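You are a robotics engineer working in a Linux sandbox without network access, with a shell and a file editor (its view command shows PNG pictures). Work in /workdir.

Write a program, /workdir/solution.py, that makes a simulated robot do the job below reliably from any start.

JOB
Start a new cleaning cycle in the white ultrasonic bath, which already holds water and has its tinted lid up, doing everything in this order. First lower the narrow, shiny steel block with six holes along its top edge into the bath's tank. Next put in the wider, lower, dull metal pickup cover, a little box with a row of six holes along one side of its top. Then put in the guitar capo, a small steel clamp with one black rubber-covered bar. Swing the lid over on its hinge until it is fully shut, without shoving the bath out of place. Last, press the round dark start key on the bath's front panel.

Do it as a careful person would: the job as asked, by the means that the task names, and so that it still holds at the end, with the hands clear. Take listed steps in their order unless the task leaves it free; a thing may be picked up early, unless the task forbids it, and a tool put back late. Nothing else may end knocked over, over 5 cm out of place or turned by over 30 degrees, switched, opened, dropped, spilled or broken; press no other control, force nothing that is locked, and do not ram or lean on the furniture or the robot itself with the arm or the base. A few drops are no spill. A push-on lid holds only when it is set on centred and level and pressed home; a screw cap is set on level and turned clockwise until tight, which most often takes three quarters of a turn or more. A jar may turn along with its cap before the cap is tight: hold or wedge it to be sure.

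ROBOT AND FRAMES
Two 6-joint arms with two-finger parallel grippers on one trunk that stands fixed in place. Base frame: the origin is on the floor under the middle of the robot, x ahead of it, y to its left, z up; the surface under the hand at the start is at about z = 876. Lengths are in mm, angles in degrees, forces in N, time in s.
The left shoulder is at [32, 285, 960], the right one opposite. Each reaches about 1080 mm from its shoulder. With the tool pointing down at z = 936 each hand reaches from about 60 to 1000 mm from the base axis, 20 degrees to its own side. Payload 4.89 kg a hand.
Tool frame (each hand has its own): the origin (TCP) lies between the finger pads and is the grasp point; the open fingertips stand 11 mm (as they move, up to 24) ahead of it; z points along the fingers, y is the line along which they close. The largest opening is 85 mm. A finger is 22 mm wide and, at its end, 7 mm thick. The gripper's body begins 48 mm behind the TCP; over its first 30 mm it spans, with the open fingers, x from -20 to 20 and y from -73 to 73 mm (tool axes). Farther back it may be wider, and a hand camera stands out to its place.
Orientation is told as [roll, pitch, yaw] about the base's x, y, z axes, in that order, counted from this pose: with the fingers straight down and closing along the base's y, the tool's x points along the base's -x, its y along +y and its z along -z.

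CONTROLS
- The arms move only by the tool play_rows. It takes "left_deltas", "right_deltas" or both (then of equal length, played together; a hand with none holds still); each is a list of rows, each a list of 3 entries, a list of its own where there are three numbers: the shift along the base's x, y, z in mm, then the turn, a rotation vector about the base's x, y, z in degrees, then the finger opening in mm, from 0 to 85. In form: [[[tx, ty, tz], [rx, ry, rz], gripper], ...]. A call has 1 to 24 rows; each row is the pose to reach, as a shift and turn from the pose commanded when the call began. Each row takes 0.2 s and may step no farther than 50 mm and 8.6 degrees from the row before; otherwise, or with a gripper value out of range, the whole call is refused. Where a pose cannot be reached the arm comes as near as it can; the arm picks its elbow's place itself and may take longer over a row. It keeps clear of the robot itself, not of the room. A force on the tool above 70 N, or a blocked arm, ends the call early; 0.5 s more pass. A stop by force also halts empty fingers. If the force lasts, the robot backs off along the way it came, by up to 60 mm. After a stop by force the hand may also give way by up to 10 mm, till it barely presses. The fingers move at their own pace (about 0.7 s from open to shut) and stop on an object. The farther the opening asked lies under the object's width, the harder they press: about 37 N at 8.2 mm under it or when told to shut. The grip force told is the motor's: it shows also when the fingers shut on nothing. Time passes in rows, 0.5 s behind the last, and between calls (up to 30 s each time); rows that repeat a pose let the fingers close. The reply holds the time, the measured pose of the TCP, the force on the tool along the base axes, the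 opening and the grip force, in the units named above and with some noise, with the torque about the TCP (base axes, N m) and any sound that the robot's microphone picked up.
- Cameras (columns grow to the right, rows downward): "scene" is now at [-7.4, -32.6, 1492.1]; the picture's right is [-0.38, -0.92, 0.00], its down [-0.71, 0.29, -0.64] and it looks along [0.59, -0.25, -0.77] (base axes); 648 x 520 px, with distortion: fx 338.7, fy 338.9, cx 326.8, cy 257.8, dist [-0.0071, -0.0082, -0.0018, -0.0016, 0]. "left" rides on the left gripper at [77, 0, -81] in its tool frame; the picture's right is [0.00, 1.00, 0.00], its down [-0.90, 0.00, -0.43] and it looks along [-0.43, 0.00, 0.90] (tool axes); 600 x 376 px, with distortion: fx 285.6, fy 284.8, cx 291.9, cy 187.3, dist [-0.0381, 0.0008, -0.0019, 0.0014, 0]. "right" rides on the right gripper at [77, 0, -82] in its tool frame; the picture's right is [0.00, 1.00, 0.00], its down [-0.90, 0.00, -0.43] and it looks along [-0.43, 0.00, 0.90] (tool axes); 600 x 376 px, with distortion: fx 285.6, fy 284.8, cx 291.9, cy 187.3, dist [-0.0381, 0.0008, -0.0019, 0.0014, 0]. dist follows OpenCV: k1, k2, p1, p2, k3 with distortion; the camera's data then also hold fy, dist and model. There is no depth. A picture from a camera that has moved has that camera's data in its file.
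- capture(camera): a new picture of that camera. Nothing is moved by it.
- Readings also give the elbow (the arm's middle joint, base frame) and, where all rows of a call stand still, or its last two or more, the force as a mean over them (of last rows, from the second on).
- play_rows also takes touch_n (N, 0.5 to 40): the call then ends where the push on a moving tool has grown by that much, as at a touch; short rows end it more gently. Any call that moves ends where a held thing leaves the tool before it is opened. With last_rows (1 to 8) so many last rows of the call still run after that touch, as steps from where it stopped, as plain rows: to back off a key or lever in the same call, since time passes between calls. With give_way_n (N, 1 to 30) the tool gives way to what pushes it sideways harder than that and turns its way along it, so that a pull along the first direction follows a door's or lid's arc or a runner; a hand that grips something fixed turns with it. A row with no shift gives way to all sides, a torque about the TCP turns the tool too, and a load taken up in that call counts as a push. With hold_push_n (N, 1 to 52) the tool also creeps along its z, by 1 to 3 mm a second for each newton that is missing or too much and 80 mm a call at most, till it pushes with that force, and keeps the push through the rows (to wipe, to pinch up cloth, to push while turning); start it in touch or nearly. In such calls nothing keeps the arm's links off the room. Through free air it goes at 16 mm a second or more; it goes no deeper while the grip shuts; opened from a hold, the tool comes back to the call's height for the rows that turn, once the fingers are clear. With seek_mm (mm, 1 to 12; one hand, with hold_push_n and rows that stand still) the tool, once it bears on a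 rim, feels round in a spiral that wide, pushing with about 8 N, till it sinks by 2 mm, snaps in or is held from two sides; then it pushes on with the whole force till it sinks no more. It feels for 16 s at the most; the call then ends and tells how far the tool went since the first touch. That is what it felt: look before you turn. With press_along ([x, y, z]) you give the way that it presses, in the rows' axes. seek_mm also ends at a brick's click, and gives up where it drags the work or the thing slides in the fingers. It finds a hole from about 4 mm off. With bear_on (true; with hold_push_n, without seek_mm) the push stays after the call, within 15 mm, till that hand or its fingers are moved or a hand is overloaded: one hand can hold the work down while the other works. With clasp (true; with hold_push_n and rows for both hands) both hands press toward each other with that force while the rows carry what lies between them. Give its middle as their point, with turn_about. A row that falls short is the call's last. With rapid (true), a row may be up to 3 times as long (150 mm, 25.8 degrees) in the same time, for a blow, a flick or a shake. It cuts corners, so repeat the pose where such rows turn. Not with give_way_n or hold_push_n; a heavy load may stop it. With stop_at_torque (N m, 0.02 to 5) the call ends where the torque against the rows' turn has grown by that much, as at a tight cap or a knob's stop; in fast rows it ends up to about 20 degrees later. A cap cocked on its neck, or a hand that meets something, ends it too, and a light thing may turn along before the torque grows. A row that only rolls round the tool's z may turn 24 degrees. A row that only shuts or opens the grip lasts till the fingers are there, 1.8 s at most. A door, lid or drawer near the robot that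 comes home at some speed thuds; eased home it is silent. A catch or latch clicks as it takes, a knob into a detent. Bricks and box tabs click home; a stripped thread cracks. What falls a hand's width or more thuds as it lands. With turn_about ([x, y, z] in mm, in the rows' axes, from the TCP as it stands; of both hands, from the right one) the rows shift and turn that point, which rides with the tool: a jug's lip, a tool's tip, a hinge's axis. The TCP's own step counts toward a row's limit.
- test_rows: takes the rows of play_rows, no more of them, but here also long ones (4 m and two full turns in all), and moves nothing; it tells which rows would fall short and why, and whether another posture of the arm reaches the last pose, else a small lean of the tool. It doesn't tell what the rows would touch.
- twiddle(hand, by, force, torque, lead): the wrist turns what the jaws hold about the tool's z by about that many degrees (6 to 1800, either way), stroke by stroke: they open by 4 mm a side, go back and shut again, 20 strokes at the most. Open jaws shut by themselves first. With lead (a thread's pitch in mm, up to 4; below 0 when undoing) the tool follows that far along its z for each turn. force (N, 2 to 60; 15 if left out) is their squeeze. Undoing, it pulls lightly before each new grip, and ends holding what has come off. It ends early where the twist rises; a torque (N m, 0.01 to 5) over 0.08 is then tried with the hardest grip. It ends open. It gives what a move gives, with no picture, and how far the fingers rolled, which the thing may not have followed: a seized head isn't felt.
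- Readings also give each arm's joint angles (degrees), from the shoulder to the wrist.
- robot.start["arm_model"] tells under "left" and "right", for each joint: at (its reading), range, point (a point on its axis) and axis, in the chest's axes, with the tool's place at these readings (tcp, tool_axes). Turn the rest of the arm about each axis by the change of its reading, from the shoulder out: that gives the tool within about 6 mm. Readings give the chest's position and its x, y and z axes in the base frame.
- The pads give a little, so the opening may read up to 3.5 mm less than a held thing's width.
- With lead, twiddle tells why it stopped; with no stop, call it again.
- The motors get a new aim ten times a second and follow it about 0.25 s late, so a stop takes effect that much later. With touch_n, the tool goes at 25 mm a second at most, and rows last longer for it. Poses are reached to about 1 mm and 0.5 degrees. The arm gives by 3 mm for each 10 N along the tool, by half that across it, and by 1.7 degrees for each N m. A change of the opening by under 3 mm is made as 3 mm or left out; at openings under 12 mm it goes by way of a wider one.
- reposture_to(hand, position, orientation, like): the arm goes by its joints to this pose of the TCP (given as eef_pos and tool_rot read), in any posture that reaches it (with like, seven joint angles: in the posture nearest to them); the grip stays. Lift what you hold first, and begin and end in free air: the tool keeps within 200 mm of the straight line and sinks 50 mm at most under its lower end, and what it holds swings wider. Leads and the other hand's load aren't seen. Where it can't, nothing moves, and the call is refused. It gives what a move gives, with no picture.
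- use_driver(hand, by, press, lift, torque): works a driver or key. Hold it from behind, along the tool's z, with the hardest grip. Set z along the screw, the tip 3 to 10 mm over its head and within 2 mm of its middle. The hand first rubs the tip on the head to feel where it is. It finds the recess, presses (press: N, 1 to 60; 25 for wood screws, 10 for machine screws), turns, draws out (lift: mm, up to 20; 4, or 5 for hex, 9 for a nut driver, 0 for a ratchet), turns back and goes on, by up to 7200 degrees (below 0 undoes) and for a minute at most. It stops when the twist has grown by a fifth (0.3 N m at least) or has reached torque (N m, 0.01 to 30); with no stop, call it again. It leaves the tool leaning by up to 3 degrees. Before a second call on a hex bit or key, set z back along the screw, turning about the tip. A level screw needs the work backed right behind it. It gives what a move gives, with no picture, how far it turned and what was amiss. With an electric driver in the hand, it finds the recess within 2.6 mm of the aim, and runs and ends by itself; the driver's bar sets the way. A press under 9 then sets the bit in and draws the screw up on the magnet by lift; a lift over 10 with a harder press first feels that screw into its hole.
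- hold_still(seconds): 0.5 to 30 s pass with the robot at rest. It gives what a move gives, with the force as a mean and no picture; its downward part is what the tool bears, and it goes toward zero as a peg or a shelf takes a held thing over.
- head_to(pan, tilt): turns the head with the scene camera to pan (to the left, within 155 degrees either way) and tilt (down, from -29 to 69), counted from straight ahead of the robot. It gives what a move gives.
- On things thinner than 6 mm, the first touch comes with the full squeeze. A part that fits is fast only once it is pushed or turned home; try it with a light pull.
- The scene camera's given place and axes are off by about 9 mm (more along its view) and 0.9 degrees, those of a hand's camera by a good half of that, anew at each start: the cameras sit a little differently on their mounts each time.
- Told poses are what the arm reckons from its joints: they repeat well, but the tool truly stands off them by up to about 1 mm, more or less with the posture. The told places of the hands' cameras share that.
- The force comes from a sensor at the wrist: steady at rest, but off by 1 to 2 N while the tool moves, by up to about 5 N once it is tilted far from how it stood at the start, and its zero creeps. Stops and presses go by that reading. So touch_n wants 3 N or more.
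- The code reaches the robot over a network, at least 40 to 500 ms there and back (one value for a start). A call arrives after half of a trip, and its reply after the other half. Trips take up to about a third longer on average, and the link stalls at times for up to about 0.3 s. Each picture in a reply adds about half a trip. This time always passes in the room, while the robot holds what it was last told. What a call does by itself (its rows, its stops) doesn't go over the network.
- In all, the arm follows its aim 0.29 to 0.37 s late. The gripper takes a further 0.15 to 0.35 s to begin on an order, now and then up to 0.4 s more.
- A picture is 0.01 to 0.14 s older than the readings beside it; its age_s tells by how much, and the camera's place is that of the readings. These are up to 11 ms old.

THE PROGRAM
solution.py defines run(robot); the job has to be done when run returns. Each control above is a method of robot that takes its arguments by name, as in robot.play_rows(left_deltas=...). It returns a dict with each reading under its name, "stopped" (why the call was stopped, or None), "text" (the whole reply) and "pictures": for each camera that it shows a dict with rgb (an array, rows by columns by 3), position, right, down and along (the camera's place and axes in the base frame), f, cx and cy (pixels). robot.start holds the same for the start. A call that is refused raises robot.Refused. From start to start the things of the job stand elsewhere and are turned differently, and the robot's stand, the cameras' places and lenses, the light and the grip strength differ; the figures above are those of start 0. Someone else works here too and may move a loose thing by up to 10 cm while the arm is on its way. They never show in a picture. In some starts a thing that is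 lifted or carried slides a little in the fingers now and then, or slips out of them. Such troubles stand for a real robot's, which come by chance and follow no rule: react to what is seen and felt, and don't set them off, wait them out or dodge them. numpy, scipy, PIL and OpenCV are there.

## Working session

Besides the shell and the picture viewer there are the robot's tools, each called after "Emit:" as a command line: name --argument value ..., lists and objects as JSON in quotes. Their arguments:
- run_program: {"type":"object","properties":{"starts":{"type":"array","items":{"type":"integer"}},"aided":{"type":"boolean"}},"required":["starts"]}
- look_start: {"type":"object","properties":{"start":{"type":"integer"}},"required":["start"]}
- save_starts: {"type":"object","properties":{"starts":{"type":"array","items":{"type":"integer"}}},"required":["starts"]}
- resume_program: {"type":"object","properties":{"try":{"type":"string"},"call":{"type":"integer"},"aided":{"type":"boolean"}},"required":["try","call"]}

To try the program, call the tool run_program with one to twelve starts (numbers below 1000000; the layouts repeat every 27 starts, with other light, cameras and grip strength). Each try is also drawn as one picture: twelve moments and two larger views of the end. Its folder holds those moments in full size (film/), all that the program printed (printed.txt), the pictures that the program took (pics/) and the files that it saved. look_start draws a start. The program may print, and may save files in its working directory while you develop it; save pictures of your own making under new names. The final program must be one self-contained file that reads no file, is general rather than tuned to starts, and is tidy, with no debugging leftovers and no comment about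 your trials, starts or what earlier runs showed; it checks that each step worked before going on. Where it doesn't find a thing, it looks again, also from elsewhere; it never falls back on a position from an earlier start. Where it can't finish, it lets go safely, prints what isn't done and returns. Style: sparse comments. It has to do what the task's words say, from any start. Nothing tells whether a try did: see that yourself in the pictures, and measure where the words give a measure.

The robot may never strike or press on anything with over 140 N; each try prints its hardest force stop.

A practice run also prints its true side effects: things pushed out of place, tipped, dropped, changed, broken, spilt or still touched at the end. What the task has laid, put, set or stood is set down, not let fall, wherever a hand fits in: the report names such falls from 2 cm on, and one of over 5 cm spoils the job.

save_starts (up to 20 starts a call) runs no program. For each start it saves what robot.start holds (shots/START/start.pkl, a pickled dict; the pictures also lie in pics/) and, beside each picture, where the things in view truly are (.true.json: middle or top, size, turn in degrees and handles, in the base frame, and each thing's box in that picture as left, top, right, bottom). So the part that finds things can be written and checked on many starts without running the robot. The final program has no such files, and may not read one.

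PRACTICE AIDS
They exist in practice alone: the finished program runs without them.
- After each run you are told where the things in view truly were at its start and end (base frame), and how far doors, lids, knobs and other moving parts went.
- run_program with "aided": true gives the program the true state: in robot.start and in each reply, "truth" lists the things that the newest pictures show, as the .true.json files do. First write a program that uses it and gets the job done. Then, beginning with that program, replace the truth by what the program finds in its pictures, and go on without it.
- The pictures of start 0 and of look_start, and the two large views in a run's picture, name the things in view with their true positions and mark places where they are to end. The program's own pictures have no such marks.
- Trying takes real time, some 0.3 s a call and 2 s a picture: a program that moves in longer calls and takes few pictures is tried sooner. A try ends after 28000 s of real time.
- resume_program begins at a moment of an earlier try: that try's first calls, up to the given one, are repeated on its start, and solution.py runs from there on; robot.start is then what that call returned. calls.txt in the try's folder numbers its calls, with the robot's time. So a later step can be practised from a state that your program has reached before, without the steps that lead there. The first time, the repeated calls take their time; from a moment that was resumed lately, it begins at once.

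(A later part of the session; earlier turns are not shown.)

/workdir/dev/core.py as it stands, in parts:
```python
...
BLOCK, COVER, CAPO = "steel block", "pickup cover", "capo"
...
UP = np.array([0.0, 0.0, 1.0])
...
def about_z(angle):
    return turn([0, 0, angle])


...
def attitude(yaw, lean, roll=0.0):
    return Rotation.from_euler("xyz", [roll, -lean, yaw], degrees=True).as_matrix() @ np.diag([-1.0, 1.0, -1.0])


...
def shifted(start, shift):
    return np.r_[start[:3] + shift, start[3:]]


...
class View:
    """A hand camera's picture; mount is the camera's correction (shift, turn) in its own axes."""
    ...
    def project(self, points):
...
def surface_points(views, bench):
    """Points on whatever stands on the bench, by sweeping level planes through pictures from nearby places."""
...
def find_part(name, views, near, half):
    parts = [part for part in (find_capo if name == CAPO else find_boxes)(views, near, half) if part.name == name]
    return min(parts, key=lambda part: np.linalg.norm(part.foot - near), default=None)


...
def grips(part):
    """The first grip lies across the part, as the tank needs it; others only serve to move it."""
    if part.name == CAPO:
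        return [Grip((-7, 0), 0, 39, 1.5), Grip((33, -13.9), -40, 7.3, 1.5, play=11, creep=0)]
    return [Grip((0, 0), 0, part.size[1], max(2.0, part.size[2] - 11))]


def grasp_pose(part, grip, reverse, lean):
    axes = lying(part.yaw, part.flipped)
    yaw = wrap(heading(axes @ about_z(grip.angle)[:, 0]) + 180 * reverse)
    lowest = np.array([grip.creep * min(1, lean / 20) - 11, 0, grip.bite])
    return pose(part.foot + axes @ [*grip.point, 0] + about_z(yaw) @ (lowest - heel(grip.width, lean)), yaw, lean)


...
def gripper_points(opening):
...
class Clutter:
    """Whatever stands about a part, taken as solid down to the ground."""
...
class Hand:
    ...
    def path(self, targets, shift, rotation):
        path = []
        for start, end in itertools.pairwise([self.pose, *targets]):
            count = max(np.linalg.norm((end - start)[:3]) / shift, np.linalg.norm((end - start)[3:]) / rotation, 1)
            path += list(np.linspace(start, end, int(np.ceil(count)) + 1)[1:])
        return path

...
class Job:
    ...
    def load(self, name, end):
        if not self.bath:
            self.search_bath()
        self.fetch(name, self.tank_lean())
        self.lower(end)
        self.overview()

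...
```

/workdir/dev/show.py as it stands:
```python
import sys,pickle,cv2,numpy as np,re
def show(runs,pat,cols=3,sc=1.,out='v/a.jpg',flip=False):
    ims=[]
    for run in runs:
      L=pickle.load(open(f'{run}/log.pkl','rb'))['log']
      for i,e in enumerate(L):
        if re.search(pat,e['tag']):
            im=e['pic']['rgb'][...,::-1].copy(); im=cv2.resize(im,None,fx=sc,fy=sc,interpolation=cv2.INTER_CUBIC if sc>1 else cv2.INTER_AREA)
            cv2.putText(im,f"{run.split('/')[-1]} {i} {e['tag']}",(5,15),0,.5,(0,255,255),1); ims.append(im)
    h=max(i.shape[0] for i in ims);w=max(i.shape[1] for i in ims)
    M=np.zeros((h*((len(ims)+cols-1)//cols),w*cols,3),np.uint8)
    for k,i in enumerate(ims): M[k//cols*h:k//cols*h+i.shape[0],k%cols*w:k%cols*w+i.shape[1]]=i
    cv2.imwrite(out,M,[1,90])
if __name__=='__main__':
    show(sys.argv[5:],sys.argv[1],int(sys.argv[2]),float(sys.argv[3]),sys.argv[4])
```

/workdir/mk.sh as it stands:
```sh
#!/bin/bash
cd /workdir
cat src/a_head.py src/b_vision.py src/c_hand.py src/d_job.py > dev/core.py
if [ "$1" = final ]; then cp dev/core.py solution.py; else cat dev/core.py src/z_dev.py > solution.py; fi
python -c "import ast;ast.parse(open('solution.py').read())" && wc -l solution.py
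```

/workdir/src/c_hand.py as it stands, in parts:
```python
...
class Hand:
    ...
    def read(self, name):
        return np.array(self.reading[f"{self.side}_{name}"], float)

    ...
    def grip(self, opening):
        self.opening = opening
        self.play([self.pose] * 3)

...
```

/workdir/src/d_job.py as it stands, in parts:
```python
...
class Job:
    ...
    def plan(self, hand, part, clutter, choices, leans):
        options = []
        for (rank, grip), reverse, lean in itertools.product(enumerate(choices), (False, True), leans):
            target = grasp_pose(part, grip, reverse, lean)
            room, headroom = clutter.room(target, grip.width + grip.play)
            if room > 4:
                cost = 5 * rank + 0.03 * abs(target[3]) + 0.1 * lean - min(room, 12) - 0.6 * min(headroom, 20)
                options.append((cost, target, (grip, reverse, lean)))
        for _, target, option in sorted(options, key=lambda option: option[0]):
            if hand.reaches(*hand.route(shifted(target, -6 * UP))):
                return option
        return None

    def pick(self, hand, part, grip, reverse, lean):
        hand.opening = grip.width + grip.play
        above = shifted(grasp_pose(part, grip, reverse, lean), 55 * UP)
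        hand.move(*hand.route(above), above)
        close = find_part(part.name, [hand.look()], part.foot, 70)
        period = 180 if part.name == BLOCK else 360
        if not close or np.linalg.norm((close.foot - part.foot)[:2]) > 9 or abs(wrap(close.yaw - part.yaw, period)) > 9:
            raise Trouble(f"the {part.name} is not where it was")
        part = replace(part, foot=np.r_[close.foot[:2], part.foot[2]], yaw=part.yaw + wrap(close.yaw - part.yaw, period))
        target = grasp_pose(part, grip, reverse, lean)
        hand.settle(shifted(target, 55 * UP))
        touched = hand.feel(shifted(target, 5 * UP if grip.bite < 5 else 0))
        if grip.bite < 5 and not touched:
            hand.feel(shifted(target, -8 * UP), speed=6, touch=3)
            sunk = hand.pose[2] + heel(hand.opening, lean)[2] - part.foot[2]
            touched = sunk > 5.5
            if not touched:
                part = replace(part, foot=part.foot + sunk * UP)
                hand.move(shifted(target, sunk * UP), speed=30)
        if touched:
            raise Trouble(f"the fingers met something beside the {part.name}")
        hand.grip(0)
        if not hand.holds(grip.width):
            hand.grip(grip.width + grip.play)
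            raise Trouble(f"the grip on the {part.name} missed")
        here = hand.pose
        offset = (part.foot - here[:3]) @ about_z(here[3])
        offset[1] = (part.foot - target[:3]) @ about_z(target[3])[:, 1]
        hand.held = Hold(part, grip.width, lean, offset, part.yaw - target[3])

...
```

View /workdir/v/a.jpg

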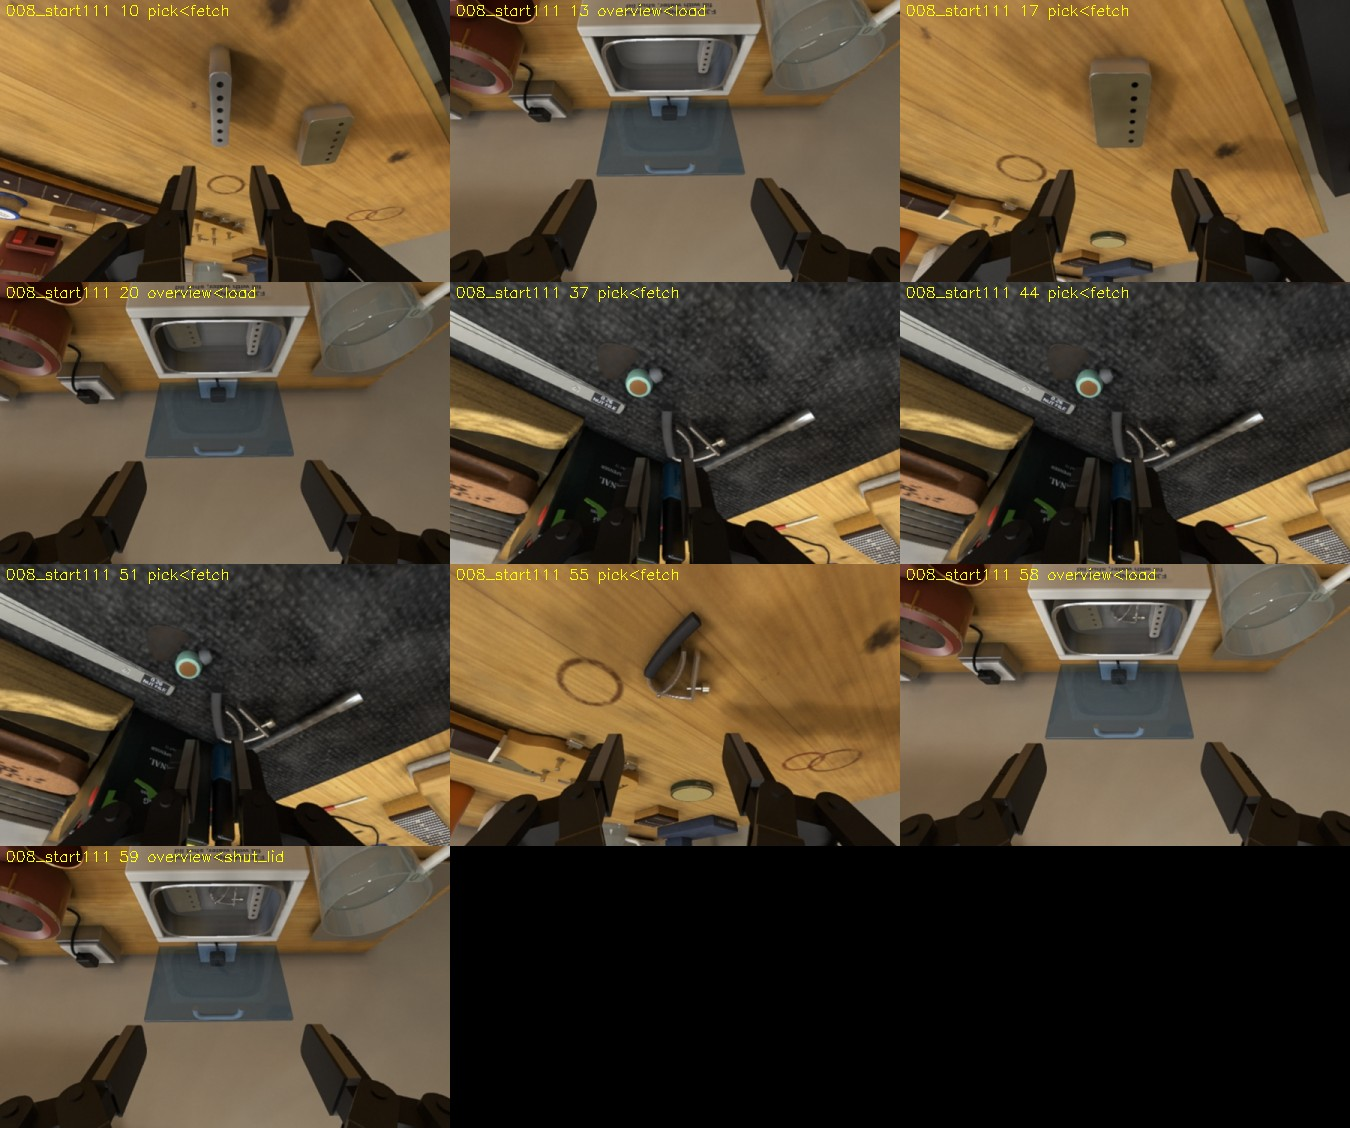

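```bash
cd /workdir && cat > dev/lg.py <<'E'
import sys,pickle,numpy as np,cv2
sys.path.insert(0,'/workdir/dev')
from core import *
np.set_printoptions(suppress=True,precision=1,linewidth=200)
NM={BLOCK:'tremolo block',COVER:'pickup cover',CAPO:'capo'}
def log(run): return pickle.load(open(f'/workdir/runs/{run}/log.pkl','rb'))['log']
def view(e): return View(e['pic'],np.zeros(6) if e['mount'] is None else e['mount'],e['reading'][e['camera']+'_grip_width'])
def true(e,name): return next((t for t in e['truth'] or [] if t['name']==NM.get(name,name)),None)
def hand_pose(e):
    r=e['reading'];s=e['camera'];ro,p,y=r[s+'_tool_rot'];return np.r_[r[s+'_eef_pos'],y,-p,ro]
E
cat > dev/t1.py <<'E'
from lg import *
L=log('008_start111')
print([(i,e['tag']) for i,e in enumerate(L) if 26<=i<=52 and 'inspect' in e['tag']])
ims=[]
for k in (27,31,45):
    V=[view(e) for e in L[k:k+3]]
    part=find_part(CAPO,V,np.array([628,-843,876.]),200)
    P=surface_points(V,876)
    c=Clutter(P,part.foot[2],part)
    g=grips(part)[1]; t=grasp_pose(part,g,True,16)
    G=gripper_points(18.3)@attitude(*t[3:]).T+t[:3]
    d=cKDTree(G).query(c.tops)[0]; near=c.tops[d<9]
    print(part.foot,len(near)); print(((near-part.foot)@about_z(part.yaw))[:12].T)
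    im=cv2.resize(V[1].rgb[...,::-1].astype(np.uint8),None,fx=4,fy=4,interpolation=cv2.INTER_CUBIC)
    for p,uv in zip(c.tops,V[1].project(c.tops)*4+1.5):
        h=p[2]-part.foot[2]; cv2.circle(im,tuple(uv.astype(int)),2,(0,255,0) if h<15 else (0,255,255) if h<40 else (0,0,255),-1)
    for uv in V[1].project(G[G[:,2]<895])*4+1.5: cv2.circle(im,tuple(uv.astype(int)),2,(255,0,255),-1)
    u,v=(V[1].project(part.foot)*4).astype(int); ims.append(im[v-250:v+250,u-250:u+250])
cv2.imwrite('/workdir/v/a.jpg',np.hstack(ims))
E
cd dev && python t1.py; cd ..; python dev/show.py 'sight_bath<lower' 3 0.75 v/b.jpg runs/008_start111
```

```text
[(27, 'inspect<fetch'), (28, 'inspect<fetch'), (29, 'inspect<fetch'), (30, 'search<inspect'), (31, 'inspect<fetch'), (32, 'inspect<fetch'), (33, 'inspect<fetch'), (38, 'inspect<fetch'), (39, 'inspect<fetch'), (40, 'inspect<fetch'), (45, 'inspect<fetch'), (46, 'inspect<fetch'), (47, 'inspect<fetch'), (52, 'inspect<fetch')]
[ 627.9 -843.5  882.7] 18
[[ 64.4  60.   55.7  64.1  59.7  55.4  59.8  55.8  63.8  59.7  55.6  63.4]
 [ -9.5 -10.  -10.4  -5.   -5.4  -5.8 -11.9 -12.3  -7.4  -7.9  -8.4  -3.6]
 [  9.9   9.7   9.    9.8   9.3   8.5  10.    9.4  10.    9.9   9.5  11.2]]
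[ 628.3 -843.4  881.1] 8
[[ 65.2  60.9  64.9  60.6  58.3  62.3  58.1  61.7]
 [ -8.9  -9.3  -4.6  -4.8 -11.   -6.6  -7.1 -10.4]
 [  8.7   8.4   9.2   8.    8.1   8.4   8.3   8.3]]
[ 628.1 -843.5  882.1] 15
[[ 57.8  61.7  57.4  65.9  61.4  57.   59.6  55.7  63.8  59.4  55.5  63.3]
 [-13.4  -8.9  -9.3  -3.7  -4.4  -4.9 -11.2 -11.6  -6.7  -7.3  -7.7  -2.9]
 [  8.7  10.2   9.7   9.2  10.    9.8  10.4   9.4   9.5  10.8   9.7  11.3]]
```

View /workdir/v/a.jpg

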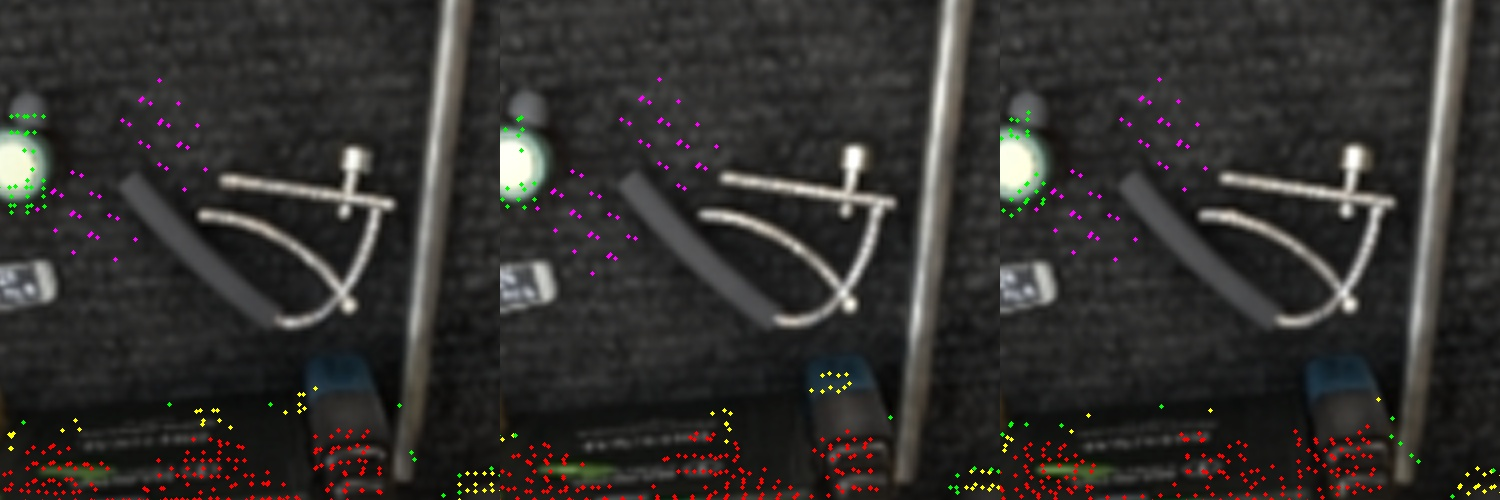

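View /workdir/v/b.jpg

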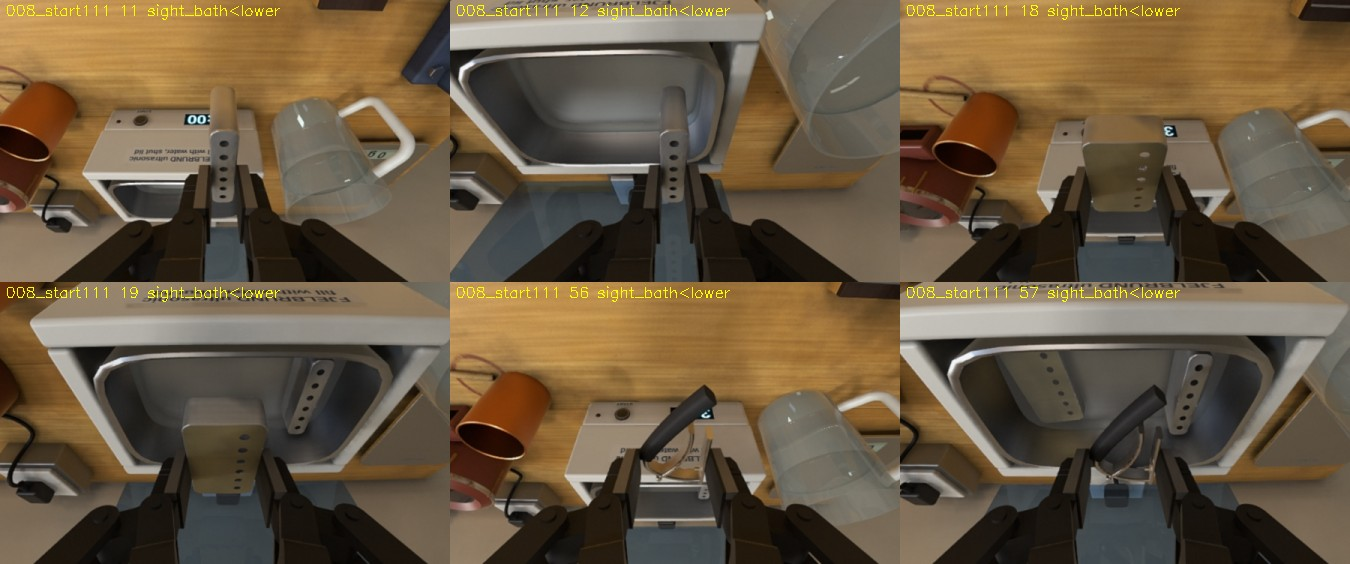

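```bash
cd /workdir && python - <<'E'
p='src/d_job.py'; s=open(p).read()
s=s.replace("            if room > 4:\n","            if room > 2.5 and headroom > 6:\n")
s=s.replace('''        above = shifted(grasp_pose(part, grip, reverse, lean), 55 * UP)
''','''        above = shifted(grasp_pose(part, grip, reverse, lean), (55 if grip.width > 10 else 105) * UP)
''')
open(p,'w').write(s)
E
./mk.sh
```

```text
1071 solution.py
```

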